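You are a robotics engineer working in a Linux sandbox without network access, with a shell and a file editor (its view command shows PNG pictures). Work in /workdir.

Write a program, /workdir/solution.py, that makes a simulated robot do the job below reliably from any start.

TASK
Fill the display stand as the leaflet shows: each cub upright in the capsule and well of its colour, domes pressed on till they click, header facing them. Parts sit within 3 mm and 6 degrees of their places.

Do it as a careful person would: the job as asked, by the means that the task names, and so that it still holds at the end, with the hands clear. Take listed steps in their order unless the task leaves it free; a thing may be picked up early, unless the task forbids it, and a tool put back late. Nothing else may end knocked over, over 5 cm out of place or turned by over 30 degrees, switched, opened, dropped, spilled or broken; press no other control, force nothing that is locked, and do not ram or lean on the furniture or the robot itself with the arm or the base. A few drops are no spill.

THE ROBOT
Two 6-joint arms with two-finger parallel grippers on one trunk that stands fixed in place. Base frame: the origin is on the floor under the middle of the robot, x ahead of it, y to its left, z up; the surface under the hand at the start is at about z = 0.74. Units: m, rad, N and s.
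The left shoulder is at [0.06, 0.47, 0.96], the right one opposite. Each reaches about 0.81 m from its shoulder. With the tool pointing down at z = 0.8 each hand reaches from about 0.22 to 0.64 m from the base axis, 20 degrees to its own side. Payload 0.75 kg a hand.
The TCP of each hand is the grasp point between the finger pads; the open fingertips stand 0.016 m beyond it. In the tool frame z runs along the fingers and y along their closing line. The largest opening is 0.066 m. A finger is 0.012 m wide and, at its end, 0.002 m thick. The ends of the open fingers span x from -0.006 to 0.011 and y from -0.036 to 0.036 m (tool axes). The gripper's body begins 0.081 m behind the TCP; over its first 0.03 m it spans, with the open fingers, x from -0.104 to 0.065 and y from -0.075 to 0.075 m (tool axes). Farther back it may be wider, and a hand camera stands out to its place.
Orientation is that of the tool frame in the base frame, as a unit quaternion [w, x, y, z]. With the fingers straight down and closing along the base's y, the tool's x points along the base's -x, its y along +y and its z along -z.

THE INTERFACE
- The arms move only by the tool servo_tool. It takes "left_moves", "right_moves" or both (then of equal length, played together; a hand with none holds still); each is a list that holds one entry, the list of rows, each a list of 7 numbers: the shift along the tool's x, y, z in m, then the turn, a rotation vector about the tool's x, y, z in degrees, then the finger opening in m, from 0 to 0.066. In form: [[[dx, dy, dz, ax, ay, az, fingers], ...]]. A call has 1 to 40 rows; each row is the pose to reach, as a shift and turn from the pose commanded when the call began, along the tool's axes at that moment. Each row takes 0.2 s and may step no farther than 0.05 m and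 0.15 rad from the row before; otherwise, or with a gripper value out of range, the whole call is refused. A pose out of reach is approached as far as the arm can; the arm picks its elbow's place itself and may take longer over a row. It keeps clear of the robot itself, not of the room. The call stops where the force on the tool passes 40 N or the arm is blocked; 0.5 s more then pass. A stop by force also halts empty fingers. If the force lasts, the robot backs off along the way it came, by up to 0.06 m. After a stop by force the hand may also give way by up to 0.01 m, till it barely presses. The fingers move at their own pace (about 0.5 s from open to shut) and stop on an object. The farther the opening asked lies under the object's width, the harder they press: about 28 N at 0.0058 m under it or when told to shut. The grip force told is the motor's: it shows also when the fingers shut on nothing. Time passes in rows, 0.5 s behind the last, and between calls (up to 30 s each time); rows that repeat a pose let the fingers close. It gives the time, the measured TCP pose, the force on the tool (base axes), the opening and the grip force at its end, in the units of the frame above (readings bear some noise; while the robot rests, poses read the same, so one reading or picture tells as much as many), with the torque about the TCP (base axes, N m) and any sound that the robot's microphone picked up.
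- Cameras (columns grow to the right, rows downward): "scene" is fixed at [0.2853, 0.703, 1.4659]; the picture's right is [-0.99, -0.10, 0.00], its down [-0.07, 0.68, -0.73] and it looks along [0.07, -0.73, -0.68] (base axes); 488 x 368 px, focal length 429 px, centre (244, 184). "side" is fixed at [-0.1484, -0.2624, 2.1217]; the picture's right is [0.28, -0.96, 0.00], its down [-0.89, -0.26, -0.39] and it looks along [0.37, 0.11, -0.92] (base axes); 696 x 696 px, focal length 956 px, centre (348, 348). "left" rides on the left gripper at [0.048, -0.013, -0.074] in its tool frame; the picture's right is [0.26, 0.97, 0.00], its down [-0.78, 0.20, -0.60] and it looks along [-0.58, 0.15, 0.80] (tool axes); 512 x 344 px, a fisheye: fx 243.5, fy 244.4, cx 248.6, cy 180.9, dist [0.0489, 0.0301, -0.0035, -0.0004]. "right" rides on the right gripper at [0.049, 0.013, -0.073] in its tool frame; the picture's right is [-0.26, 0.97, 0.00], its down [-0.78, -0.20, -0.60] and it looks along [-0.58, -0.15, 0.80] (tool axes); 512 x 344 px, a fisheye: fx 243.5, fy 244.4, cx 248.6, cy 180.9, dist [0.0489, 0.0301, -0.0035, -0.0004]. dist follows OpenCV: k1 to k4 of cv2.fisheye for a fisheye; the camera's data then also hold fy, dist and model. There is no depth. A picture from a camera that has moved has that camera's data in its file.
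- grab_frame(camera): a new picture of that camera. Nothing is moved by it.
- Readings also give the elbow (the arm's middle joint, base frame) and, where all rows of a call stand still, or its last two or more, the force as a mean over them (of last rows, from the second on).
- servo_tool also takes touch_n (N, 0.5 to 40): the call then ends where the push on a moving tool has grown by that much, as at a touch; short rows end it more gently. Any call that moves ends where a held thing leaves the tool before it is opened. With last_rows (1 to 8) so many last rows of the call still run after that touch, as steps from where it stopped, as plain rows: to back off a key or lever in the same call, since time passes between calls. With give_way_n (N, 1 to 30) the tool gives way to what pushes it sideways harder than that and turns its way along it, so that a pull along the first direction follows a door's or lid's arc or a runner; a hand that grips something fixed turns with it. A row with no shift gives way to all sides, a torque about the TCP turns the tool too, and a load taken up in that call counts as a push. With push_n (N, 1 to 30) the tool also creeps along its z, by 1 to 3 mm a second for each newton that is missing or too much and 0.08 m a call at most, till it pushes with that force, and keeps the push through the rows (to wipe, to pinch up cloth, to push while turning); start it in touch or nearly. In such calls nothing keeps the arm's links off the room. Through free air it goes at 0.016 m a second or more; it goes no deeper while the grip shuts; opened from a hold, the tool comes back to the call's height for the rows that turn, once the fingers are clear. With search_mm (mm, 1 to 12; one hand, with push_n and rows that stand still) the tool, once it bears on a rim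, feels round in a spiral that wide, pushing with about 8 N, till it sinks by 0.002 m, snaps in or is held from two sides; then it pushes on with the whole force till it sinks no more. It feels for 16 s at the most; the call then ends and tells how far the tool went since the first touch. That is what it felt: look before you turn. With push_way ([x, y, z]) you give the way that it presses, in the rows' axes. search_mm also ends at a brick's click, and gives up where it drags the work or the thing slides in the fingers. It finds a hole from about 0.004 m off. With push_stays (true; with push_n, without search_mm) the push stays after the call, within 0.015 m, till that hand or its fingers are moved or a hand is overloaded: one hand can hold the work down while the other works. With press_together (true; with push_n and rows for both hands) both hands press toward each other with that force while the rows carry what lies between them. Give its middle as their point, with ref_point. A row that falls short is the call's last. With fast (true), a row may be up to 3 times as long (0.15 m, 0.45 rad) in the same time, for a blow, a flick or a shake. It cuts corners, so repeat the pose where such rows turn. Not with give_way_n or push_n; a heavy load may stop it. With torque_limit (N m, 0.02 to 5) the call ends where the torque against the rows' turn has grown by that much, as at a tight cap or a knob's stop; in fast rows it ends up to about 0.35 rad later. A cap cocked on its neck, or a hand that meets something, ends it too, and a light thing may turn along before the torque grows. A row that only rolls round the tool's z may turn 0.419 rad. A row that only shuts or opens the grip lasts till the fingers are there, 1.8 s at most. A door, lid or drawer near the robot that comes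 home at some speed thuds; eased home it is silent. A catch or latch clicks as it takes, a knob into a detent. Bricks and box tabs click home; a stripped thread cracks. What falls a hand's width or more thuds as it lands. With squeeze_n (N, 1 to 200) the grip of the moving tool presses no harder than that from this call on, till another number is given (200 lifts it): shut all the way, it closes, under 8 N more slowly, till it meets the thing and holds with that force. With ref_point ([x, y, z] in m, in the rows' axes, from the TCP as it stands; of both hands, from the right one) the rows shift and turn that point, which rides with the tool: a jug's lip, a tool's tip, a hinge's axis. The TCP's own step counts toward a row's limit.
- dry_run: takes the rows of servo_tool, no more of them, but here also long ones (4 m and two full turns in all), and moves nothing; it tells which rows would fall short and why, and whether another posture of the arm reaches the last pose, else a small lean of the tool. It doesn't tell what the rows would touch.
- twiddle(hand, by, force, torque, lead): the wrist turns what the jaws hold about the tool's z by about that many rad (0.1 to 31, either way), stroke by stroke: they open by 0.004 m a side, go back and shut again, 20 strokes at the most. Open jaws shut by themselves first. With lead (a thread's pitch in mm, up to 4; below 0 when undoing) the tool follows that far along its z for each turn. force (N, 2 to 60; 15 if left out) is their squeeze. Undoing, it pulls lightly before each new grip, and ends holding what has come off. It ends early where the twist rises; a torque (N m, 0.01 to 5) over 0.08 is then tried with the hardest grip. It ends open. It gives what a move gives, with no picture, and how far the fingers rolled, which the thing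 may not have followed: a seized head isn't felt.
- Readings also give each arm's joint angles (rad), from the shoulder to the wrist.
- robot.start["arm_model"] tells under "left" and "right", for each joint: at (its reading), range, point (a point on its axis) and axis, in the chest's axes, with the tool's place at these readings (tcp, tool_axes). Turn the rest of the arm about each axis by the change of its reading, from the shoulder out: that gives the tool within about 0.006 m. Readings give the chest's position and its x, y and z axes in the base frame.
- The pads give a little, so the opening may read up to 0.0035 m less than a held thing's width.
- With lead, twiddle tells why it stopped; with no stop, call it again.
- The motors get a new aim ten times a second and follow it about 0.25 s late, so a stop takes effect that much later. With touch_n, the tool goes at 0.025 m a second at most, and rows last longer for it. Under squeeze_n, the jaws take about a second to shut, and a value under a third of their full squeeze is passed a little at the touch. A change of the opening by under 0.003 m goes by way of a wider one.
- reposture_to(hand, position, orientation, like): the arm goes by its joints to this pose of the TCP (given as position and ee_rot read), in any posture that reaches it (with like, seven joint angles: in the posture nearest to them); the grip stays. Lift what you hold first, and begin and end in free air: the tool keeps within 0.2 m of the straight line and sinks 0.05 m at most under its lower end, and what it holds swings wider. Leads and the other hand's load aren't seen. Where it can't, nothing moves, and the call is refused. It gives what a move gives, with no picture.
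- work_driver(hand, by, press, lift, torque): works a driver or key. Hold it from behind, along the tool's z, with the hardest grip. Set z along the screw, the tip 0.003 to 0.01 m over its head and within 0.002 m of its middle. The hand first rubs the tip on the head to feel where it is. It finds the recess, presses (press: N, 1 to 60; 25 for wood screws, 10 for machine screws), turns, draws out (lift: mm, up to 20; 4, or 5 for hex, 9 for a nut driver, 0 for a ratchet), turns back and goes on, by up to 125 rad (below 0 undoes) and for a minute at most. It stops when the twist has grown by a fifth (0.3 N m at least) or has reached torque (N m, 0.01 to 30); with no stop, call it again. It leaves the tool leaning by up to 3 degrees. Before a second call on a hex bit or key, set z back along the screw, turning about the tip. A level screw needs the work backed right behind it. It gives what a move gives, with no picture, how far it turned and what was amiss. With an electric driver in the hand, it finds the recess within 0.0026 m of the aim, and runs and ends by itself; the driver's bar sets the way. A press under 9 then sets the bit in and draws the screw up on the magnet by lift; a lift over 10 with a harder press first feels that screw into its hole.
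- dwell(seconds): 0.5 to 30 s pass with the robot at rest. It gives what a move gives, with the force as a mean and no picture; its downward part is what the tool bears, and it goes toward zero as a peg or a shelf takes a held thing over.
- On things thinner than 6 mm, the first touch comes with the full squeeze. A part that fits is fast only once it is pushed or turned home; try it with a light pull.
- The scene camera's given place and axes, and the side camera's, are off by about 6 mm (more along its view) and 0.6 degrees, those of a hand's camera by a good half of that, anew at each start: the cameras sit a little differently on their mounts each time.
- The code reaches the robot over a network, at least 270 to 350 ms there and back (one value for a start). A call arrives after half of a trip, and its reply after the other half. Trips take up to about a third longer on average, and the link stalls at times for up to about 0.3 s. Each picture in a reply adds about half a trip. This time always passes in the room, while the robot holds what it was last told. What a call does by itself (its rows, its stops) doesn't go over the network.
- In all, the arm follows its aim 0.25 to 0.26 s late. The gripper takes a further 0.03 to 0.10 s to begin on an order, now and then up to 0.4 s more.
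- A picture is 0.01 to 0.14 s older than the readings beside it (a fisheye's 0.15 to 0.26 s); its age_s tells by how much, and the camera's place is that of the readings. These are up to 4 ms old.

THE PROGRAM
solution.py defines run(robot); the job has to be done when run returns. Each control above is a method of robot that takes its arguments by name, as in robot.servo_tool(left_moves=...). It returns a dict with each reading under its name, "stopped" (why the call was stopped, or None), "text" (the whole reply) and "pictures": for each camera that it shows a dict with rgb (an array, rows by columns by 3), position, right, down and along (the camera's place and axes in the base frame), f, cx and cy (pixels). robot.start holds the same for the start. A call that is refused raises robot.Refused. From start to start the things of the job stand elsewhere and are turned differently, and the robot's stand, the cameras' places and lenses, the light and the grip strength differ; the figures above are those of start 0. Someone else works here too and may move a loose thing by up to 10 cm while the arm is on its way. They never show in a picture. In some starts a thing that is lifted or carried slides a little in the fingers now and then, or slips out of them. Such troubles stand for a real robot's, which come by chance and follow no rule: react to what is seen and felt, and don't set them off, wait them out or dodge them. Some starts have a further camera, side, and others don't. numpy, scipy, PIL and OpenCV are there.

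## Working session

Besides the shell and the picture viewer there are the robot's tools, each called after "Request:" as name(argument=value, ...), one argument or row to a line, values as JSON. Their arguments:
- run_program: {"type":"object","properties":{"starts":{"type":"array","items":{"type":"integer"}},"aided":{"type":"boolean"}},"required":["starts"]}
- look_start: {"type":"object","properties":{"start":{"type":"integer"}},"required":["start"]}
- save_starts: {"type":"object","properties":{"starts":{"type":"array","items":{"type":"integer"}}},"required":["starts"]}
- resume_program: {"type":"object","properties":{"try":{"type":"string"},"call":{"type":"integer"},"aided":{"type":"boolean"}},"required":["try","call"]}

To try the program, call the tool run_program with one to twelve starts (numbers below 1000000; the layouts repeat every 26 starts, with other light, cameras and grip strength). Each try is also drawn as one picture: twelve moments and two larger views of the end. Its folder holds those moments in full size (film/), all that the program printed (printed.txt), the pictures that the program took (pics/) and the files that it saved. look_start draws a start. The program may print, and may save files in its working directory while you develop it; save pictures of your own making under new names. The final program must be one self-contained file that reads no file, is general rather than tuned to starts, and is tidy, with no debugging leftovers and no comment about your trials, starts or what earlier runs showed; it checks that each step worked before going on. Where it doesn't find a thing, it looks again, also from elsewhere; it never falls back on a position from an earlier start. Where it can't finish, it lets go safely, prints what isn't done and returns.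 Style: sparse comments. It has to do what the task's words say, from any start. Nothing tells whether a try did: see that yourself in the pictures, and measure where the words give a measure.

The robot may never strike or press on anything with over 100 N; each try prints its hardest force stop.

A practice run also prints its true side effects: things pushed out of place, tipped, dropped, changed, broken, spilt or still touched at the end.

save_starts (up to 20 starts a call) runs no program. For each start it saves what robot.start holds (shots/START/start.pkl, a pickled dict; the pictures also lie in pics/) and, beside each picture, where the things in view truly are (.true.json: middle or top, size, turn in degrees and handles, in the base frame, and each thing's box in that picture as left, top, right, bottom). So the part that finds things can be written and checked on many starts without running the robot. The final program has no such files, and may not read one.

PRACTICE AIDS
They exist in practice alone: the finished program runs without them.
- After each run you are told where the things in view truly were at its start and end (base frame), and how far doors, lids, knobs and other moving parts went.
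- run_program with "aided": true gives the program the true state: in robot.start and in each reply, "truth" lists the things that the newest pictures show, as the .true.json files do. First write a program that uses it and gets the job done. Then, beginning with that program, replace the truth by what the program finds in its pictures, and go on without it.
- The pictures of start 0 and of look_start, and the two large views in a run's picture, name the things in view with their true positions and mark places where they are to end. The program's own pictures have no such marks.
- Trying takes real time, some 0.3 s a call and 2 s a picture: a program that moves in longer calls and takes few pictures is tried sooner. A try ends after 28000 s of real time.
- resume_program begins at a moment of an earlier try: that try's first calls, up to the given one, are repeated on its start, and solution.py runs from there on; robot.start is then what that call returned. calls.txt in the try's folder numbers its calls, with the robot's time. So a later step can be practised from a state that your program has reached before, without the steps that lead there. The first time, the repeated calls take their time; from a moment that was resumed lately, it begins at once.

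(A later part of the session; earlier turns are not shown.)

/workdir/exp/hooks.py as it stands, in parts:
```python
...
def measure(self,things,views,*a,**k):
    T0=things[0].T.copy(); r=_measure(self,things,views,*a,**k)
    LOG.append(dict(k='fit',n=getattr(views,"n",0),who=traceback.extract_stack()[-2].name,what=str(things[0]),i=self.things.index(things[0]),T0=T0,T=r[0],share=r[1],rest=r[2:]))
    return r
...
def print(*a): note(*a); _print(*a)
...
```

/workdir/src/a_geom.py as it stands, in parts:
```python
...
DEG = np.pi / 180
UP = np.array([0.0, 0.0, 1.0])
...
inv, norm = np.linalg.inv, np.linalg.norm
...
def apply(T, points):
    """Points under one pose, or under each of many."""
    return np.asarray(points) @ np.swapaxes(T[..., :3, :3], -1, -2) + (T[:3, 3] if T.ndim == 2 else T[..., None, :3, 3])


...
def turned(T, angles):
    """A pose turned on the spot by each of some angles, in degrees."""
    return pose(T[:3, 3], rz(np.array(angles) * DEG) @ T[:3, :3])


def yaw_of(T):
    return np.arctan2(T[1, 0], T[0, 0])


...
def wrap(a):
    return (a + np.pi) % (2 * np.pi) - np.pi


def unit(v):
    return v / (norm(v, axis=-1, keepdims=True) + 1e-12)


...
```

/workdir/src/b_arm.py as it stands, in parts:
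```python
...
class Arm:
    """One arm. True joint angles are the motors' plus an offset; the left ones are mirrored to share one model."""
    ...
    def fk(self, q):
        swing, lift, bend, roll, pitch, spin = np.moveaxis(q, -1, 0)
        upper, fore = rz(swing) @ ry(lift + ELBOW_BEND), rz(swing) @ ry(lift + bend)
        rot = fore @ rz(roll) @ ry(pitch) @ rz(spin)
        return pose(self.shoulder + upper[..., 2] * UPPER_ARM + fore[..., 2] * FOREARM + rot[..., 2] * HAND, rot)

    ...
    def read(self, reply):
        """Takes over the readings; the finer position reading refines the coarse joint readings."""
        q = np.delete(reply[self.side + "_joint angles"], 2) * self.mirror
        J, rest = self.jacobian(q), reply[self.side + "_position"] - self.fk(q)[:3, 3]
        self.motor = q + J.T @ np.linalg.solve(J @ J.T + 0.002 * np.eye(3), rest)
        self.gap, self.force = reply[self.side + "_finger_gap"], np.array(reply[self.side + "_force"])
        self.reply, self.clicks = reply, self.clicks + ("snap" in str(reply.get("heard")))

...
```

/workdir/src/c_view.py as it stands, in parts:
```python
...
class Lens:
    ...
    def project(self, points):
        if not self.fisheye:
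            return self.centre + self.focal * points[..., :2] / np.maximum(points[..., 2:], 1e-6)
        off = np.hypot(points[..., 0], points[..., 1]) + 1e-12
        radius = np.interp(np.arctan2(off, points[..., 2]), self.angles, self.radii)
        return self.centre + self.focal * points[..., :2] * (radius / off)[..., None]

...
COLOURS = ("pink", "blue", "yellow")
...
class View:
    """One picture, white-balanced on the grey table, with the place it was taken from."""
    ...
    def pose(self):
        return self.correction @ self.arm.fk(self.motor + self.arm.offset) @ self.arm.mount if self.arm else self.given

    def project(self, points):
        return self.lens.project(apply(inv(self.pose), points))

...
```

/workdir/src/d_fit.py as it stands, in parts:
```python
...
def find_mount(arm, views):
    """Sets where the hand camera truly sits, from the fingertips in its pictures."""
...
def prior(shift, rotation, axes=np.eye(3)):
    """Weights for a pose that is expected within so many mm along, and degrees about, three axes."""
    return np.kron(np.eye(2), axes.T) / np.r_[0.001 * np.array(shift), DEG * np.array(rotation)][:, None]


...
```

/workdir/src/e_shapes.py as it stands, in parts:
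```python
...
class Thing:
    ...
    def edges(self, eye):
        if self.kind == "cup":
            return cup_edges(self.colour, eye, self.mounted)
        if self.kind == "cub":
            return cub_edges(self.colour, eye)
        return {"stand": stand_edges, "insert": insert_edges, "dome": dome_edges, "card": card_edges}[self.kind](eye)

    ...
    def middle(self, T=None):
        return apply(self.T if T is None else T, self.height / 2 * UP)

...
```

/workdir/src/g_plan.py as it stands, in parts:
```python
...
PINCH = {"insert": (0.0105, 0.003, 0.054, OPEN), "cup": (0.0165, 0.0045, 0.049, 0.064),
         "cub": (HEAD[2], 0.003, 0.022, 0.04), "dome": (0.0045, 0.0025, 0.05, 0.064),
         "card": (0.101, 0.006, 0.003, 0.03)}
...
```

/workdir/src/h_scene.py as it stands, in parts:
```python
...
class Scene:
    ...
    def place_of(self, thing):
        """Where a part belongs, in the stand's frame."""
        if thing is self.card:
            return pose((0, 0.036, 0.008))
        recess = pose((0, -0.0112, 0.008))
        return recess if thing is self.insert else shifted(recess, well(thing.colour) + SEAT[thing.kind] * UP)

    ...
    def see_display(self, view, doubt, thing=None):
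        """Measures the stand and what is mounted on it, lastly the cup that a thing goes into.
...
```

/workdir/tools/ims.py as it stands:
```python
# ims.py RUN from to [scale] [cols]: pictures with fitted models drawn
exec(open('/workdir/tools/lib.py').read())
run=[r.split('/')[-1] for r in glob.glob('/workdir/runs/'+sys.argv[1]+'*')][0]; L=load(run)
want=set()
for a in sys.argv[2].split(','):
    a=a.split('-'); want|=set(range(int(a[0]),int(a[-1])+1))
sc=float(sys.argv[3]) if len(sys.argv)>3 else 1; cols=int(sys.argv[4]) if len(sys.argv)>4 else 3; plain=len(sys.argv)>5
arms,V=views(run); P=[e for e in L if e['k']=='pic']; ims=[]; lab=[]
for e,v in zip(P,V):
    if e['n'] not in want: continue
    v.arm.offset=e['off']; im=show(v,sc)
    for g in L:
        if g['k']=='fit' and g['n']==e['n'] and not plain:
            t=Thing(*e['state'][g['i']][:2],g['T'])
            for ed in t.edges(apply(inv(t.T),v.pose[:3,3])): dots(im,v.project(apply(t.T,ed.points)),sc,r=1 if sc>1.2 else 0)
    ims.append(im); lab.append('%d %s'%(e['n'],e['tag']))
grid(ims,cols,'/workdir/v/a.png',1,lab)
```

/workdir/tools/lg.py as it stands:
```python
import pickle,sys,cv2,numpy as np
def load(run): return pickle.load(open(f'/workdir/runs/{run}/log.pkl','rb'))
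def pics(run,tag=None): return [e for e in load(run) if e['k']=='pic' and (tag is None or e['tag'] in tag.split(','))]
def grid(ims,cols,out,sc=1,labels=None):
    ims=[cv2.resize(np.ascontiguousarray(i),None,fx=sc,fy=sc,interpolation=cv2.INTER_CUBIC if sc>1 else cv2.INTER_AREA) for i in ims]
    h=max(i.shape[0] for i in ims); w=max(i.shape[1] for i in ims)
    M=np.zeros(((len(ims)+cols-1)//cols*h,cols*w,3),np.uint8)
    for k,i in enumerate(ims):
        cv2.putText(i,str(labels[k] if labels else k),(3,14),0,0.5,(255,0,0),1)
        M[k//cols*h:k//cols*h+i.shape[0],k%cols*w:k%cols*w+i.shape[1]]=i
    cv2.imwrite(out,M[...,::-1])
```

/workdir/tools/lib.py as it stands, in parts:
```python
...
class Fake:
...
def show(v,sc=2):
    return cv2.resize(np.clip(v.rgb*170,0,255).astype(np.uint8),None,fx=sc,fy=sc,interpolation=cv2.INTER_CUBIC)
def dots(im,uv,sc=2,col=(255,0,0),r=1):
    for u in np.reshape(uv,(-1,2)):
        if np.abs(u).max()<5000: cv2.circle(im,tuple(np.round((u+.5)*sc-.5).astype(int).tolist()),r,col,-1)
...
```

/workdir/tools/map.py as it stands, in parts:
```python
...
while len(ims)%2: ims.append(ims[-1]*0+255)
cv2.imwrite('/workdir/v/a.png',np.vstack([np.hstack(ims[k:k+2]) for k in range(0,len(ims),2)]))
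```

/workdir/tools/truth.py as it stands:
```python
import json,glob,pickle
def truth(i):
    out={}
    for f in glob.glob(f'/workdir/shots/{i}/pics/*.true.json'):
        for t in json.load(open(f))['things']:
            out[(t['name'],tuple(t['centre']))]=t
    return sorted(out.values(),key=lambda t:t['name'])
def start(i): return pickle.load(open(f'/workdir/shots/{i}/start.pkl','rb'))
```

```bash
cd /workdir; cat > tools/slides.py <<'E'
# slides.py RUNPREFIXES: change of the fitted pose in the hand between consecutive pictures
exec(open('/workdir/tools/lib.py').read())
for d in sorted(sum([glob.glob('/workdir/runs/'+a+'*/log.pkl') for a in sys.argv[1:]],[])):
    run=d.split('/')[-2]; L=load(run); st=L[0]['start']; A={s:Arm(Fake(st),s) for s in('left','right')}; P={e['n']:e for e in L if e['k']=='pic'}; prev=None; out=[]; cnt=0
    F={}
    for e in L:
        if e['k']=='fit' and e['who']=='see_held' and e['n'] in P and P[e['n']]['held']==e['i'] and (e['n'] not in F or e['share']>F[e['n']]['share']): F[e['n']]=e
    for n,e in F.items():
        p=P[n]; H=A[p['h']].fk(p['q']+p['off']); ih=inv(H)@e['T']; k=e['what'].split()[-1]
        if k in('card',): continue
        pin=apply(ih,PINCH[k][0]*UP)
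        if prev and prev[0]==e['i'] and p['tag']!='pick':
            dd=(pin-prev[1])*1000; ang=np.degrees(np.arccos(np.clip(ih[:3,2]@prev[2][:3,2],-1,1))); cnt+=1
            if norm(dd)>1.8 or ang>6: out.append('%d %s %s a%.0f g%.1f>%.1f'%(n,e['what'][:1]+k,dd.round(1),ang,prev[3]*1000,p['g']*1000))
        prev=(e['i'],pin,ih,p['g'])
    print(run,cnt,'; '.join(out))
E
python3 tools/slides.py 022 024 025 027
```

```text
022_start0 33 206 bcub [-0.5 -0.4  2.1] a2 g20.1>20.1; 238 bcub [ 0.5  1.1 -1.8] a4 g18.4>18.4
022_start1 60 223 pcub [-1.4  1.   1.1] a3 g18.7>18.9; 272 ycub [ 0.5 -0.1 -1.8] a2 g20.2>20.2; 326 pdome [ 0.5 -0.6 -2.5] a3 g48.5>48.5; 347 pdome [-3.4  0.3  3.1] a15 g48.7>48.7; 349 pdome [ 1.4 -1.1 -2.2] a4 g48.7>48.7; 353 pdome [-1.8  0.6  0.5] a8 g48.7>48.7
024_start1 53 94 iinsert [ 0.8 -1.4 -3.1] a0 g53.3>53.3; 97 iinsert [-0.6  1.6  3.3] a0 g53.3>53.3; 212 pcub [-1.8  0.4  2.4] a2 g19.2>19.2; 246 pcub [-2.2  0.8  2.7] a1 g19.1>19.1; 277 pcub [-1.5  0.2  1.7] a2 g18.8>18.8
024_start3 59 226 pcub [ 1.5 -1.  -1.8] a2 g19.6>19.6; 256 bcub [-0.6  0.5  1.7] a1 g19.3>19.2; 260 bcub [-1.7  0.   2.3] a2 g19.2>19.2; 288 ycub [-1.7 -0.1  2.4] a3 g19.1>19.1; 319 ycub [-5.2 -3.2  9. ] a14 g20.5>20.5; 321 ycub [ 2.4  1.2 -3. ] a2 g20.5>20.5; 323 ycub [ 1.7  1.5 -3.4] a2 g20.5>20.5; 327 ycub [-2.3 -2.2  4.7] a27 g20.5>20.3
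024_start4 54 165 pcub [ 1.1 -0.6 -1.4] a1 g19.5>19.5; 252 pdome [-1.2 -0.4  1.7] a2 g47.7>47.5; 270 pdome [-0.3 -0.1  1.8] a0 g47.7>47.7; 294 bdome [ 0.3 -0.6 -2. ] a1 g48.9>48.9
025_start1 72 262 ycub [-0.5  0.1  1.9] a2 g20.0>20.0; 310 pdome [ 1.6  0.9 -2.7] a31 g48.4>48.4; 335 bdome [-2.9  1.   2. ] a0 g47.8>47.8; 337 bdome [-1.  -0.3  3.3] a0 g47.8>47.8; 369 ydome [-0.4 -0.2  1.8] a30 g47.7>47.9; 371 ydome [ 0.3  0.3 -0.6] a10 g47.9>47.9; 373 ydome [-0.9 -0.6  0.4] a9 g47.9>47.9
025_start20 66 54 iinsert [ 1.4 -1.4 -2.4] a0 g53.3>53.3; 57 iinsert [-1.2  1.2  2.6] a0 g53.3>53.3; 249 bcub [-0.3  0.4  2. ] a2 g18.8>18.8; 306 ycub [-1.5 -0.6  3.2] a1 g19.1>19.1; 343 pdome [-1.5  0.7  1.3] a0 g48.9>48.9; 367 bdome [-0.8  1.2  2.1] a0 g48.0>48.0; 373 bdome [ 0.5 -0.2  0.2] a19 g48.0>48.0; 375 bdome [ 0.9  1.  -2. ] a18 g48.0>48.0; 395 ydome [-0.9  0.8  2.7] a28 g48.3>48.3; 397 ydome [-0.6 -0.2  0.8] a28 g48.3>48.3; 402 ydome [0.2 1.  0.6] a10 g48.3>48.3; 404 ydome [-0.5 -0.6  0.8] a21 g48.3>48.3
025_start5 116 109 iinsert [-1.5  0.2 -2.3] a0 g53.2>53.2; 112 iinsert [ 1.3 -0.2  3. ] a0 g53.2>53.2; 294 bcub [-1.5  0.6  2.6] a3 g23.2>23.2; 336 ycub [-1.4  0.1  2.7] a2 g22.6>22.6; 385 ycub [-0.5 -0.3  0.2] a20 g20.4>20.4; 387 ycub [ 0.6  0.2 -0.3] a19 g20.4>20.4; 398 ycub [-0.5  0.2  3.9] a12 g20.4>20.4; 417 ycub [-4.4  2.4  3.9] a26 g19.1>18.8; 462 ycub [-0.7 -0.1  1.7] a2 g22.3>22.3; 500 pdome [ 0.5  0.  -3.6] a0 g47.2>47.2; 511 pdome [ 0.5 -0.4 -0.3] a10 g47.2>47.2; 513 pdome [0.4 0.2 2.7] a11 g47.2>47.2; 532 bdome [-0.8 -0.2 -1.7] a0 g48.6>48.6; 540 bdome [-0.8 -0.3  0.5] a11 g48.6>48.6; 556 ydome [ 0.6 -0.4  2.2] a1 g48.9>48.9; 578 ydome [ 2.4  0.5 -3.4] a28 g48.9>48.9; 582 ydome [-2.3 -0.8  3.2] a22 g48.9>48.9; 612 ydome [ 0.7 -1.5 -0.6] a1 g48.1>48.1
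025_start9 83 223 pcub [ 1.3  1.  -1.4] a7 g19.5>19.5; 257 bcub [-0.6 -0.   1.8] a1 g19.8>19.8; 286 ycub [-1.2  1.   1.5] a1 g19.0>19.0; 347 pdome [ 1.6  1.4 -1. ] a0 g48.8>48.8; 358 pdome [-1.3 -1.4  2.6] a10 g48.8>48.8; 365 pdome [ 1.8  1.2 -1.9] a0 g48.8>48.8; 370 pdome [-1.8  0.   0.6] a0 g48.8>48.8; 385 pdome [ 2.   0.4 -2.5] a0 g48.8>48.8; 404 bdome [-1.7  0.6  0.6] a0 g48.6>48.6
027_start0 37 
027_start16 106 166 bcup [ 0.8  0.8 -1.5] a3 g46.3>45.9; 216 pcub [ 0.5 -0.9 -2.2] a2 g19.8>19.8; 278 pcub [-0.3 -0.   1.9] a1 g18.8>18.8; 282 pcub [-1.5  0.3  1.5] a1 g18.5>18.5; 285 pcub [ 1.6 -0.  -1. ] a1 g18.5>18.5; 343 bcub [ 1.3 -0.3 -1.4] a4 g23.8>23.8; 350 bcub [ 0.7 -0.7 -1.5] a1 g23.8>23.8; 362 bcub [ 0.7  0.8 -1.5] a3 g23.8>23.8; 391 ycub [-1.2  0.2  2.8] a3 g17.7>17.7; 431 ycub [ 1.   0.1 -2.4] a3 g18.1>18.1; 449 pdome [ 0.2  0.5 -2.4] a0 g47.4>47.4; 482 bdome [-0.6  0.8  1.8] a0 g48.4>48.4; 490 bdome [ 0.6  0.4 -1.9] a0 g48.4>48.4; 509 ydome [-2.2  0.1  1.7] a0 g48.4>48.4; 532 ydome [-1.4 -0.8  1.8] a0 g48.5>48.5; 541 ydome [ 0.5  0.9 -2.5] a0 g48.5>48.6
027_start20 64 55 iinsert [ 0.9 -1.1 -1.9] a0 g53.2>53.2; 58 iinsert [-1.1  1.3  2. ] a0 g53.2>53.2; 229 bcub [-1.1  0.3  4.1] a1 g18.7>18.5; 286 ycub [-1.4 -0.7  2.7] a2 g18.3>18.3; 312 pdome [ 1.1  0.8 -1.4] a0 g48.9>48.9; 343 bdome [-0.2  0.6  2.5] a0 g47.9>47.9; 381 ydome [-0.8  0.6  1.9] a0 g48.6>48.6; 388 ydome [-1.1 -1.2  1.8] a0 g48.6>48.6
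027_start22 150 118 iinsert [ 6.2 -3.2 -4.3] a6 g52.6>52.6; 129 iinsert [-4.3  9.4  7.4] a7 g52.6>52.6; 131 iinsert [-1.1 -6.5 -0.2] a7 g52.6>52.6; 134 iinsert [ 2.6 -3.1  2. ] a1 g52.6>52.6; 138 iinsert [0.6 9.6 0.3] a0 g52.6>52.6; 142 iinsert [ 4.9 -7.5 -9.6] a2 g52.6>52.6; 147 iinsert [-6.1  1.7  5.8] a2 g52.6>52.6; 577 bcub [-2.   0.4  2.8] a1 g23.3>23.3; 673 ycub [-2.4  0.3  1.5] a7 g18.9>18.9; 717 ycub [0.8 0.8 4.2] a15 g18.9>18.9; 720 ycub [-0.2 -0.6 -4.6] a14 g18.9>18.9; 753 pdome [-0.6  0.3 -2. ] a0 g47.8>47.8; 757 pdome [0.1 0.2 3.1] a0 g47.8>47.8; 763 pdome [ 1.5 -0.6 -0.9] a0 g47.8>47.8; 771 pdome [ 0.7  0.8 -1.5] a0 g47.8>47.8; 790 bdome [-0.7 -0.8  2.3] a0 g47.1>47.1; 792 bdome [-2.1  2.6  1.8] a0 g47.1>47.1; 794 bdome [ 2.4 -2.5 -3.5] a0 g47.1>47.1; 819 ydome [-1.3 -1.   4.5] a0 g48.6>48.6; 837 ydome [ 1.6 -1.  -0.7] a0 g48.7>48.7
027_start23 70 60 iinsert [0.8 0.5 3.5] a0 g53.3>53.3; 62 iinsert [-1.1  0.4  3.3] a0 g53.3>53.3; 65 iinsert [ 1.1 -0.6 -3.2] a0 g53.3>53.3; 154 bcup [ 0.4  0.4 -0.9] a7 g46.7>46.7; 156 bcup [-0.3 -0.2  0.7] a6 g46.7>46.7; 214 pcub [-0.7 -0.9 -2.9] a11 g23.9>23.9; 216 pcub [0.7 1.2 2.5] a12 g23.9>23.9; 244 pcub [1.4 0.9 0.7] a8 g18.8>18.8; 246 pcub [-1.  -0.5 -0.8] a6 g18.8>18.8; 280 bcub [-1.1  0.6  1.9] a2 g18.0>18.0; 310 ycub [-1.1  0.2  2.3] a2 g18.9>18.9; 333 ycub [-1.5  0.4  2.6] a1 g18.1>18.1; 363 pdome [ 2.4 -1.  -5. ] a0 g48.9>48.9; 390 bdome [-1.5  0.9  1.8] a0 g48.2>48.2; 394 bdome [ 1.4 -0.9 -1.4] a0 g48.2>48.2; 399 bdome [ 1.7 -0.5 -1.1] a0 g48.2>48.2; 420 ydome [ 0.6 -0.7 -2.4] a0 g48.6>48.6; 427 ydome [ 0.6 -1.7  1.4] a0 g48.6>48.6; 430 ydome [ 0.6  0.8 -2.4] a0 g48.6>48.6
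027_start8 82 198 pcub [-1.3  1.   1.3] a4 g19.7>19.7; 200 pcub [ 1.4 -0.3 -2.6] a0 g19.7>19.7; 268 bcub [-1.1  0.8  2.3] a1 g23.3>23.3; 303 ycub [-1.   0.6  3.3] a2 g17.9>18.2; 313 ycub [ 1.2 -0.7 -3.6] a4 g18.1>18.1; 326 ycub [-1.4  0.4  4.2] a3 g18.1>18.1; 386 pdome [ 1.5  0.2 -3.4] a0 g47.2>47.2; 398 pdome [ 0.6 -1.3 -2.2] a0 g47.2>47.2; 430 bdome [ 0.8  0.  -2.7] a0 g47.4>47.4; 450 ydome [-0.6  1.   1.6] a0 g47.9>47.9; 455 ydome [-0.8  0.5  1.7] a0 g47.9>47.9; 461 ydome [ 1.2 -0.4 -2.5] a0 g47.9>47.9
```

```bash
cd /workdir; cat tools/rel.py; cat tools/cubs.py
```

```text
# rel.py RUNS: error of the held part against the display (mm): along the line of sight, and level distance
exec(open('/workdir/tools/lib.py').read())
for d in sorted(sum([glob.glob('/workdir/runs/'+a+'*') for a in sys.argv[1:]],[])):
    run=d.split('/')[-1]; L=load(run); S=Scene(); A={h:Arm(Fake(L[0]['start']),h) for h in('left','right')}; R={}; F={}
    for g in L:
        if g['k']=='fit': F.setdefault(g['n'],[]).append(g)
    for e in L:
        if e['k']!='pic' or e['tag'] not in('see_both','check') or e['held'] is None: continue
        th=S.things[e['held']]
        if th.kind not in CLOUDS: continue
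        def err(i):
            G=[g for g in F.get(e['n'],[]) if g['i']==i]
            if not G: return None
            g=max(G,key=lambda g:g['share']); t=S.things[i]; c=t.middle(g['T'])
            ts=[u for u in e['truth'] if u['name'].endswith(t.kind) and (t.kind=='dome' or u['name'].startswith(t.colour))]
            return (c-min(ts,key=lambda u:norm(u['centre']-c))['centre'])*1000 if ts else None
        a=err(e['held']); b=err(0 if th.kind=='cup' else 2+COLOURS.index(th.colour))
        if a is None or b is None: continue
        los=unit(e['state'][e['held']][2][:3,3]-camera_pose(e['pic'])[:3,3])
        R.setdefault(th.kind[:3]+th.colour[0],[]).append(((a-b)@los,norm((a-b)[:2])))
    print(run[1:3],run[9:].rjust(2),' '.join('%s %.1f/%.1f'%(k,*np.median(v,0)) for k,v in R.items()))
# cubs.py RUNS: each cub or dome release: how it was held, and what the cub did
exec(open('/workdir/tools/lib.py').read())
for d in sorted(sum([glob.glob('/workdir/runs/'+a+'*') for a in sys.argv[2:]],[])):
    run=d.split('/')[-1]; L=load(run); P=[e for e in L if e['k']=='pic' and e['truth']]; S=Scene(); A={h:Arm(Fake(L[0]['start']),h) for h in('left','right')}
    get=lambda e,n:([t for t in e['truth'] if t['name']==n]+[None])[0]
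    for k,e in enumerate(P):
        if e['tag']!='in_place' or P[k-1]['held'] is None: continue
        b=P[k-1]; th=S.things[b['held']]
        if th.kind!=sys.argv[1]: continue
        H=A[b['h']].fk(b['q']+b['off']); n=th.colour+' cub'; c=th.colour+' capsule cup'; st=get(e,'display stand')
        first=P[k-2] if th.kind=='dome' else b
        t0,t1=get(first,n),get(e,n); c0,c1=get(first,c),get(e,c)
        if not(t0 and t1 and c0 and c1 and st): continue
        close=(np.degrees(np.arctan2(H[1,1],H[0,1]))-t0['yaw'])%180
        print(run[1:3],run[9:].rjust(2),e['n'],th.colour[0],b['h'][0],'close %3.0f lean %3.0f gap %.1f'%(close,np.degrees(np.arctan2(-H[2,0],-H[2,2])),b['g']*1000),'z %.0f t%d'%(get(b,n)['centre'][2]*1000,get(b,n)['tilt']),'yaw %3.0f > %3.0f t%d'%(wrap((t0['yaw']-st['yaw'])*DEG)/DEG,wrap((t1['yaw']-st['yaw'])*DEG)/DEG,t1['tilt']),'cup %3.0f t%d'%(wrap((c1['yaw']-c0['yaw'])*DEG)/DEG,get(b,c)['tilt']),'off %.1f'%(1000*norm(np.subtract(t1['centre'],c1['centre'])[:2])))
```

```bash
cd /workdir; cat > tools/depth.py <<'E'
# depth.py RUNS: true depth of the fingertips under the cub's head centre while it is put in, and what the release did
exec(open('/workdir/tools/lib.py').read())
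for d in sorted(sum([glob.glob('/workdir/runs/'+a+'*/log.pkl') for a in sys.argv[1:]],[])):
    run=d.split('/')[-2]; L=load(run); S=Scene(); A={h:Arm(Fake(L[0]['start']),h) for h in('left','right')}; F={}; acc=[]
    for g in L:
        if g['k']=='fit': F.setdefault(g['n'],[]).append(g)
    get=lambda e,n:([t for t in e['truth'] if t['name']==n]+[None])[0]
    for e in L:
        if e['k']!='pic': continue
        if e['tag']=='in_place' and acc:
            t,st=get(e,str(th)),get(e,'display stand'); m=np.mean([a[0] for a in acc[-4:]],0); b=acc[-1]
            print(run[1:3],run[9:].rjust(2),e['n'],th.colour[0],e['h'][0],'gap %.1f low %.1f along %.1f | off %.1f %.1f dz %.0f| yaw %3.0f > %3.0f t%d'%(b[1],m[2],m[0],*b[3],b[4],b[2],wrap((t['yaw']-st['yaw'])*DEG)/DEG,t['tilt'])); acc=[]
        if e['tag']!='see_both' or e['held'] is None or S.things[e['held']].kind!='cub': continue
        th=S.things[e['held']]; i=2+COLOURS.index(th.colour); G=[g for g in F.get(e['n'],[]) if g['i']==i]; t,c,st=get(e,str(th)),get(e,th.colour+' capsule cup'),get(e,'display stand')
        if not(G and t and c and st): continue
        H=A[e['h']].fk(e['q']+e['off']); head=S.things[i].middle(G[-1]['T'])+np.subtract(t['centre'],c['centre'])+(0,0,.0229-.0183)
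        tips=apply(H,[(-.0015,0,.0164),(.0083,0,.0164)]); fw=unit(H[:3,0]*(1,1,0)); off=np.subtract(t['centre'],c['centre'])*1000
        acc.append((np.array([(head-tips.mean(0))@fw,0,head[2]-tips[:,2].min()])*1000,e['g']*1000,wrap((t['yaw']-st['yaw'])*DEG)/DEG,(off@fw,off@H[:3,1]),off[2]-11))
E
python3 tools/depth.py 025 027
```

```text
25  1 196 p l gap 18.6 low 2.9 along -2.1 | off -0.2 -1.4 dz 0| yaw   1 >   2 t0
25  1 247 b l gap 18.5 low 2.3 along -2.1 | off -1.0 0.6 dz 0| yaw   0 >   0 t0
25  1 272 y l gap 20.0 low 4.3 along -1.7 | off 0.0 0.8 dz 2| yaw   0 >  -1 t0
25 20 236 p l gap 19.2 low 4.7 along -0.9 | off -0.1 0.7 dz 1| yaw   1 >   2 t0
25 20 274 b l gap 18.7 low 2.0 along -1.0 | off 1.0 0.7 dz 0| yaw   0 >   0 t0
25 20 322 y r gap 19.1 low 2.5 along -1.9 | off 0.0 0.0 dz 0| yaw   0 >   1 t0
25  5 279 p r gap 19.1 low 4.2 along -2.6 | off 0.2 1.0 dz 0| yaw   0 >   4 t0
25  5 320 b l gap 23.2 low 3.2 along -0.3 | off 1.4 -0.2 dz 0| yaw   1 >   4 t0
25  5 374 y l gap 22.6 low 5.4 along -0.6 | off 1.4 -0.8 dz 0| yaw   1 >  14 t0
25  5 402 y l gap 20.4 low 10.1 along -4.1 | off -0.9 2.8 dz 1| yaw  34 >  20 t36
25  5 482 y l gap 22.3 low 1.1 along -1.3 | off 0.0 -0.0 dz 2| yaw  -1 >   0 t0
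25  9 242 p l gap 19.6 low 3.5 along -1.0 | off 0.0 0.3 dz 0| yaw   0 >   0 t0
25  9 269 b l gap 19.8 low 4.2 along -3.5 | off -0.4 1.6 dz 0| yaw   0 >  -4 t0
25  9 302 y l gap 19.2 low 3.0 along -2.3 | off -0.5 0.6 dz 3| yaw  -1 >  -9 t0
25  9 332 y r gap 19.0 low 2.5 along -1.3 | off -0.9 -0.5 dz 0| yaw   0 >   1 t0
27  0 225 p l gap 23.7 low 2.2 along -1.8 | off 1.9 -1.0 dz 0| yaw   0 >   2 t0
27 16 261 p l gap 19.6 low 5.0 along -1.4 | off -1.0 -0.6 dz 0| yaw  -1 >  16 t0
27 16 327 p r gap 18.4 low 0.9 along -3.8 | off 0.0 -0.4 dz -1| yaw   0 >   0 t0
27 16 369 b l gap 23.8 low 7.6 along -4.5 | off -0.2 0.6 dz 0| yaw   2 >   0 t0
27 16 407 y l gap 17.6 low 0.9 along -0.6 | off 0.0 -0.4 dz 0| yaw   2 >   1 t0
27 16 435 y r gap 18.1 low 0.6 along -2.0 | off 0.2 -0.6 dz 0| yaw  -1 >  -1 t0
27 20 215 p l gap 19.2 low 3.9 along -0.5 | off -0.1 2.0 dz 0| yaw   1 >   0 t0
27 20 254 b l gap 18.4 low 1.2 along -0.3 | off 1.0 -0.2 dz 0| yaw  -1 >   0 t0
27 20 299 y r gap 18.3 low 0.7 along -1.7 | off 0.0 -0.0 dz -1| yaw   1 >   1 t0
27 22 551 p l gap 23.4 low 1.3 along -0.7 | off 0.8 -0.9 dz 0| yaw  -1 >  -4 t0
27 22 627 b l gap 23.3 low 2.8 along -0.5 | off 0.8 -0.6 dz 0| yaw   1 >   1 t0
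27 22 735 y l gap 18.9 low -1.6 along -3.1 | off -1.2 1.6 dz 0| yaw   1 >   0 t0
27 23 231 p l gap 23.9 low 3.6 along -0.7 | off 1.0 0.8 dz 0| yaw   0 >  -7 t10
27 23 261 p l gap 18.8 low 2.3 along -1.0 | off 0.1 -1.6 dz 0| yaw   2 >   2 t0
27 23 292 b l gap 17.9 low -0.4 along -3.0 | off 1.0 -1.5 dz -1| yaw  -1 >  -1 t0
27 23 320 y l gap 18.8 low 2.1 along -1.7 | off 0.0 -1.9 dz 0| yaw   1 >   1 t0
27 23 351 y l gap 17.6 low -0.4 along -1.8 | off 1.0 1.1 dz 0| yaw   3 >   3 t0
27  8 217 p l gap 19.7 low 5.7 along -0.8 | off 0.0 -0.8 dz 2| yaw   1 >  -5 t0
27  8 246 p l gap 17.1 low -0.8 along 0.2 | off -1.0 0.2 dz 1| yaw   0 >   0 t0
27  8 288 b l gap 23.2 low -1.5 along -1.0 | off 1.2 0.8 dz 0| yaw   2 >   2 t0
27  8 352 y l gap 17.7 low 0.0 along -0.7 | off 0.0 -0.0 dz 2| yaw  -1 >   2 t0
```

```bash
cd /workdir; cat > tools/rises.py <<'E'
# rises.py kind RUNS: how the hand moved (along x, closing line, up; mm) at each call from the last look to the rise
exec(open('/workdir/tools/lib.py').read())
for d in sorted(sum([glob.glob('/workdir/runs/'+a+'*/log.pkl') for a in sys.argv[2:]],[])):
    run=d.split('/')[-2]; L=load(run); S=Scene(); A={h:Arm(Fake(L[0]['start']),h) for h in('left','right')}; P=[e for e in L if e['k']=='pic']
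    get=lambda e,n:([t for t in e['truth'] if t['name']==n]+[None])[0]
    for k,e in enumerate(P):
        if e['tag']!='in_place': continue
        b=[p for p in P[:k] if p['tag']=='see_both'][-1]; th=S.things[b['held']] if b['held'] is not None else None
        if th is None or th.kind!=sys.argv[1]: continue
        H=A[b['h']].fk(b['q']); R=np.array([unit(np.cross(H[:3,1],UP)),H[:3,1],UP]); s=[]; p0=H[:3,3]
        for c in L:
            if c['k']=='send' and b['n']<c['n']<e['n']:
                p=A[b['h']].fk(c['q'])[:3,3]; s.append('%s(%.1f %.1f %.1f)'%(c['who'][-2][0],*(R@(p-p0)*1000))); p0=p
        t=[get(x,th.colour+' cub') for x in (b,e)]
        print(run[1:3],run[9:].rjust(2),e['n'],th.colour[0],b['h'][0],' '.join(s[:-1]),'dyaw %.0f'%(t[1]['yaw']-t[0]['yaw']) if all(t) else '')
E
python3 tools/rises.py cub 027; python3 tools/rises.py dome 027_start2
```

```text
27  0 225 p l r(-0.2 0.0 0.6) s(-0.4 -1.5 16.1) dyaw 2
27 16 261 p l r(0.0 -0.6 0.4) s(-1.4 1.7 19.2) dyaw 17
27 16 327 p r r(0.0 0.2 0.1) s(0.8 -0.4 16.4) dyaw 0
27 16 369 b l r(-0.1 -0.2 0.6) s(0.4 -0.1 14.0) dyaw -2
27 16 407 y l r(0.3 -2.0 -3.0) s(-0.9 1.0 15.7) dyaw -1
27 16 435 y r r(-0.1 -0.5 -0.1) s(0.2 0.4 15.3) dyaw 0
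27 20 215 p l r(0.2 1.0 0.2) s(-1.0 -1.1 14.0) dyaw -1
27 20 254 b l r(0.2 -0.1 0.1) s(-0.6 -0.2 18.0) dyaw 1
27 20 299 y r r(-0.4 -0.0 0.2) s(0.3 -0.8 13.7) dyaw 0
27 22 551 p l r(1.0 0.8 -2.5) s(1.7 -0.1 12.7) dyaw -3
27 22 627 b l r(-0.5 -0.1 0.7) s(0.9 -0.3 14.4) dyaw 0
27 22 735 y l r(1.3 -1.6 -7.2) s(0.7 0.2 10.1) dyaw -1
27 23 231 p l r(0.0 1.1 0.4) s(-0.3 0.5 14.6) dyaw -7
27 23 261 p l r(1.1 0.3 -0.5) s(-0.2 -1.0 15.9) dyaw 0
27 23 292 b l r(-0.3 0.6 0.6) s(0.5 -1.5 14.4) dyaw 0
27 23 320 y l r(-0.1 -0.0 0.1) s(0.1 -0.6 12.3) dyaw 0
27 23 351 y l r(0.2 0.3 0.1) s(-0.6 0.4 14.5) dyaw 0
27  8 217 p l r(0.4 0.4 -0.4) s(-0.1 -0.9 13.1) dyaw -6
27  8 246 p l r(0.4 0.6 -0.8) s(-0.6 -1.8 13.0) dyaw 0
27  8 288 b l r(-0.3 0.3 0.1) s(-0.5 0.4 12.9) dyaw 0
27  8 352 y l r(-0.3 -0.5 0.3) s(-0.8 -0.9 13.1) dyaw 3
27 20 330 p r p(0.1 -0.0 0.2) r(-1.1 1.2 0.8) s(0.9 0.5 13.1) dyaw 0
27 20 367 b r p(-0.2 0.1 0.1) r(-0.8 0.6 0.5) s(-0.6 1.2 14.0) dyaw 0
27 20 399 y r p(-0.1 0.1 0.3) r(-0.1 0.1 0.3) s(-0.2 1.6 14.9) dyaw 0
27 22 776 p r p(-0.1 -0.0 -0.0) r(0.0 -0.0 0.1) s(-0.6 0.4 16.4) dyaw 0
27 22 805 b r p(0.0 0.1 0.5) r(0.4 1.2 -0.0) s(0.7 0.5 17.1) dyaw -1
27 22 859 y l b(0.3 0.2 -1.8) p(-0.2 0.2 0.5) r(-1.1 -0.3 1.5) s(-1.4 -0.6 17.9) dyaw -1
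27 23 378 p l p(-0.3 0.0 0.4) r(-0.3 -0.9 0.2) s(-1.4 0.7 15.2) dyaw 0
27 23 404 b l p(0.1 0.1 0.2) r(0.1 0.1 -0.1) s(0.4 -0.2 14.6) dyaw 0
27 23 435 y l p(0.1 -0.1 0.1) r(-1.2 0.6 0.8) s(0.1 0.8 13.6) dyaw 0
```

```bash
cd /workdir; sed -n 50,80p tools/lib.py; cat > tools/through.py <<'E'
# through.py RUNS: the cub's turn as measured through the dome
exec(open('/workdir/tools/lib.py').read())
ims=[]
for d in sorted(sum([glob.glob('/workdir/runs/'+a+'*/log.pkl') for a in sys.argv[1:]],[])):
    run=d.split('/')[-2]; L=load(run); S=Scene(); st=L[0]['start']; A={}; P=[e for e in L if e['k']=='pic']; out=[]
    for s in('left','right'):
        a=A[s]=Arm(Fake(st),s); a.v0=View(st['pictures'][s],a); find_mount(a,[a.v0])
    get=lambda e,n:([t for t in e['truth'] if t['name']==n]+[None])[0]
    for k,e in enumerate(P):
        if e['tag']!='in_place' or P[k-1]['held'] is None or S.things[P[k-1]['held']].kind!='dome': continue
        dome=S.things[P[k-1]['held']]; cub=S.cubs[COLOURS.index(dome.colour)]
        for t,(_,_,T,m) in zip(S.things,e['state']): t.T,t.mounted=T,m
        a=A[e['h']]; a.motor,a.offset,a.gap=e['q'],e['off'],e['g']; v=View(e['pic'],a,a.v0.white)
        S.see_display(v,3,dome); G=S.stand.T@S.place_of(cub); cub.T=G
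        T,q=S.measure([cub],v,prior((2,2,1),(3,3,12)),turned(G,(-16,-8,0,8,16,24)),0.003)
        t,s_=get(e,str(cub)),get(e,'display stand')
        out.append('%s %.1f (%d) q%.2f'%(cub.colour[0],wrap(yaw_of(T)-yaw_of(G))/DEG,t['yaw']-s_['yaw'],q))
        im=show(v,4); u=v.project(cub.middle(T)); 
        for ed in cub.edges(apply(inv(T),v.pose[:3,3])): dots(im,v.project(apply(T,ed.points)),4)
        x,y=(u*4).astype(int); ims.append(np.pad(im,((200,200),(200,200),(0,0)))[y+70:y+330,x+70:x+330])
    print(run,'; '.join(out))
while len(ims)%6: ims.append(ims[0]*0)
cv2.imwrite('/workdir/v/a.png',np.vstack([np.hstack(ims[k:k+6]) for k in range(0,min(len(ims),18),6)])[...,::-1])
E
export OMP_NUM_THREADS=1; python3 tools/through.py 025 027
```

```text
            A=arms[e['h']]; A.motor=A.ik(camera_pose(e['pic'])@inv(A.given_mount)); A.gap=e['g']; v=View(e['pic'],A,A.v0.white)
        v.tag=e['tag']; v.truth=e['truth']; v.raw=e['pic']['rgb']; out.append(v)
    return arms,out
SURV=['012_start0','012_start24']+['014_start%d'%i for i in(2,11,31,21,22,16)]
SURV+=['015_start18','016_start15']
def surveyed(run):
    """arms, survey views, calibrated from the truth (cached)"""
    import os
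    arms,V=views(run,'survey,park'); i=int(run.split('start')[1]); f='/workdir/v/off_%s.pkl'%run
    if not os.path.exists(f):
        calibrate(list(arms.values()),V,[Thing('stand','',tT(tr(i,'display stand'))),Thing('insert','',tT(tr(i,'well insert')))]); pickle.dump([a.offset for a in arms.values()],open(f,'wb'))
    for a,o in zip(arms.values(),pickle.load(open(f,'rb'))): a.offset=o
    return list(arms.values()),V
def alltruth(run):
    """truth at the start, from the shots and the survey pictures"""
    i=int(run.split('start')[1]); seen={}
    for e in load(run):
        if e['k']=='pic' and e['tag'] not in('survey','park'): break
        for t in (e.get('truth') or (e['start'].get('truth',[]) if e['k']=='start' else [])): seen[t['name'],tuple(t['centre'])]=t
    if i<40:
        for t in truth(i%26): seen.setdefault((t['name'],tuple(t['centre'])),t)
    out=[]
    for t in seen.values():
        if not any(o['name']==t['name'] and norm(np.subtract(o['centre'],t['centre']))<0.02 for o in out): out.append(t)
    return sorted(out,key=lambda t:t['name'])
025_start1 p 1.1 (2) q0.72; b -3.0 (-3) q0.63; y -3.2 (-7) q0.72
025_start20 p 3.6 (3) q0.76; b -3.9 (-3) q0.67; y -3.8 (-4) q0.78
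025_start5 p 2.9 (3) q0.70; b 3.2 (3) q0.62; y -5.0 (-4) q0.69
025_start9 p -1.9 (-2) q0.72; b -4.4 (-5) q0.65; y -4.1 (-6) q0.73
027_start0 
027_start16 p 1.8 (1) q0.73; b 0.4 (1) q0.68; y -3.6 (-3) q0.73
027_start20 p 0.7 (0) q0.73; b 7.2 (7) q0.64; y 1.0 (1) q0.79
027_start22 p -3.3 (-4) q0.72; b 8.6 (8) q0.63; y 0.7 (1) q0.74
027_start23 p 2.3 (2) q0.73; b -0.1 (-1) q0.62; y 6.9 (3) q0.66
027_start8 p 0.7 (0) q0.76; b 1.8 (3) q0.68; y -0.4 (0) q0.75
```

View /workdir/v/a.png

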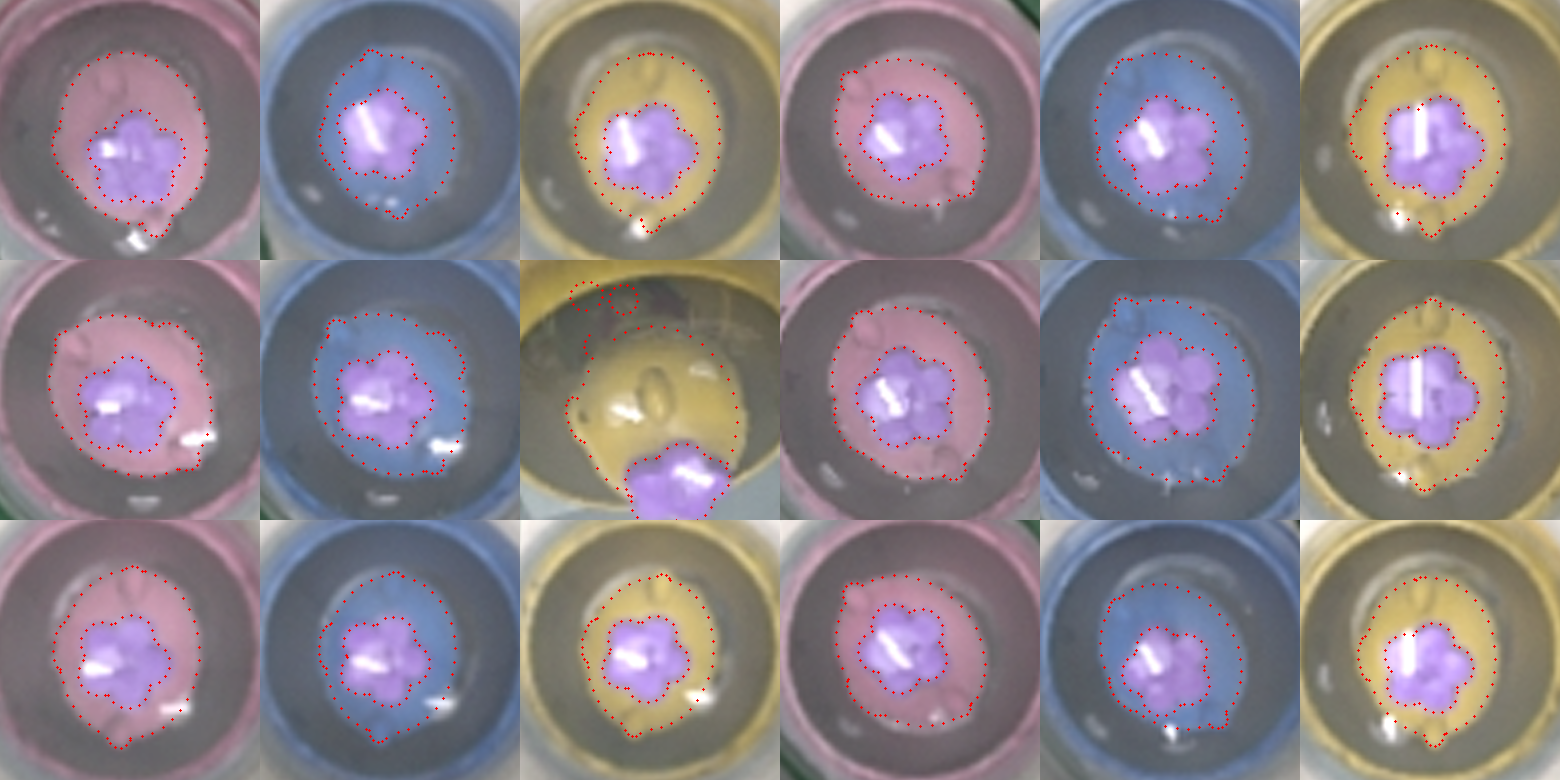

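```bash
cd /workdir; python3 - <<'E'
exec(open('tools/lib.py').read())
L=load('027_start22'); F={}
for g in L:
    if g['k']=='fit': F.setdefault(g['n'],[]).append(g)
get=lambda e,n:([t for t in e['truth'] if t['name']==n]+[None])[0]
for e in L:
    if e['k']=='pic' and 36<e['n']<125:
        s=e['state'][0][2]; t=get(e,'display stand')
        print(e['n'],e['h'][0],e['tag'],'believed',s[:3,3],'%.0f'%(yaw_of(s)/DEG),'true',t and (t['centre'][:2],t['yaw']),' '.join('%s:%.2f'%(g['what'][:3],g['share']) for g in F.get(e['n'],[])))
    if e['k']=='note' and e['text'][:3]=='the': print(e['text'])
E
```

```text
Traceback (most recent call last):
  File "<stdin>", line 9, in <module>
TypeError: 'NoneType' object is not subscriptable
```

```bash
cd /workdir; cat > tools/story.py <<'E'
# story.py RUN from to "true name" index: at each picture, believed and true place of a thing, and the fits' shares
exec(open('/workdir/tools/lib.py').read())
L=load(sys.argv[1]); a,b=map(int,sys.argv[2:4]); F={}; i=int(sys.argv[5]); n=0; K=Scene().things[i]
for g in L:
    if g['k']=='fit': F.setdefault(g['n'],[]).append(g)
get=lambda e,n:([t for t in e['truth'] or [] if t['name']==n]+[None])[0]
for e in L:
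    n=e.get('n',n)
    if not a<=n<=b: continue
    if e['k']=='pic' and e['tag']!='survey':
        s=e['state'][i][2]; t=get(e,sys.argv[4])
        print(e['n'],e['h'][0],e['tag'],'-' if s is None else '%.0f %.0f %.0f y%.0f'%(*K.middle(s)*1000,yaw_of(s)/DEG),'|',t and '%.0f %.0f %.0f y%.0f t%.0f'%(*np.array(t['centre'])*1000,t['yaw'],t['tilt']),' '.join('%s:%.2f'%(g['what'].split()[-1][:3] if g['who']!='joint' else 'J',g['share']) for g in F.get(e['n'],[]))[:70])
    if e['k']=='note': print(e['text'])
E
python3 tools/story.py 027_start22 0 135 "display stand" 0
```

```text
42 r approach 559 -4 759 y45 | 558 -4 759 y45 t0 ins:0.98
44 r pick 559 -4 759 y45 | 558 -4 759 y45 t0 ins:0.90
50 r pick 559 -4 759 y45 | 558 -4 759 y45 t0 ins:0.85
53 r set_down 559 -4 759 y45 | 558 -4 759 y45 t0 ins:0.85
61 r approach 559 -4 759 y45 | 558 -4 759 y45 t0 ins:0.94
63 r pick 559 -4 759 y45 | 558 -4 759 y45 t0 ins:0.86
69 r pick 559 -4 759 y45 | 558 -4 759 y45 t0 ins:0.73
71 r see_both 559 -4 759 y45 | 558 -4 759 y45 t0 ins:0.70 sta:0.10
73 r look_around 559 -4 759 y45 | 558 -4 759 y45 t0 sta:0.18
75 r look_around 559 -4 759 y45 | 558 -4 759 y45 t0 sta:0.10
77 r look_around 559 -4 759 y45 | 558 -4 759 y45 t0 sta:0.26
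the stand was not found
81 r set_down 671 126 759 y-60 | 558 -4 759 y45 t0 ins:0.71
90 r approach 671 126 759 y-60 | 561 -3 759 y45 t0 ins:0.96
92 r pick 671 126 759 y-60 | 561 -3 759 y45 t0 ins:0.95
98 r pick 671 126 759 y-60 | 561 -3 759 y45 t0 ins:0.83
100 r set_down 671 126 759 y-60 | 561 -3 759 y45 t0 ins:0.87
109 l approach 671 126 759 y-60 | 561 -3 759 y45 t0 ins:0.87
111 l pick 671 126 759 y-60 | 561 -3 759 y45 t0 ins:0.55 ins:0.68
116 l pick 671 126 759 y-60 | 561 -3 759 y45 t0 ins:0.47 ins:0.49
118 l see_both 671 126 759 y-60 | 561 -3 759 y45 t0 ins:0.02 ins:0.07 sta:0.00
120 l look_around 671 126 759 y-60 | 561 -3 759 y45 t0 sta:0.70
122 l look_around 671 126 759 y-60 | 561 -3 759 y45 t0 sta:0.92
124 l look_around 671 126 759 y-60 | 561 -3 759 y45 t0 sta:0.39
129 l see_both 562 -2 764 y45 | 561 -3 759 y45 t0 ins:0.03 ins:0.03 sta:0.70
131 l see_both 562 -2 763 y45 | 561 -3 759 y45 t0 ins:0.02 ins:0.03 sta:0.67 J:0.00 J:0.00
132 r see_both 562 -1 763 y45 | 561 -3 759 y45 t0 sta:0.77 J:0.00 J:0.00
134 l see_both 562 -1 763 y45 | 561 -3 759 y45 t0 ins:0.02 ins:0.04 sta:0.75 J:0.00 J:0.00
135 r see_both 559 -4 765 y46 | 561 -3 759 y45 t0 sta:0.79 J:0.00 J:0.00
```

```bash
cd /workdir; python3 tools/ims.py 027_start22 71,73,75,77,111,118 1 3
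```

```text
(no output)
```

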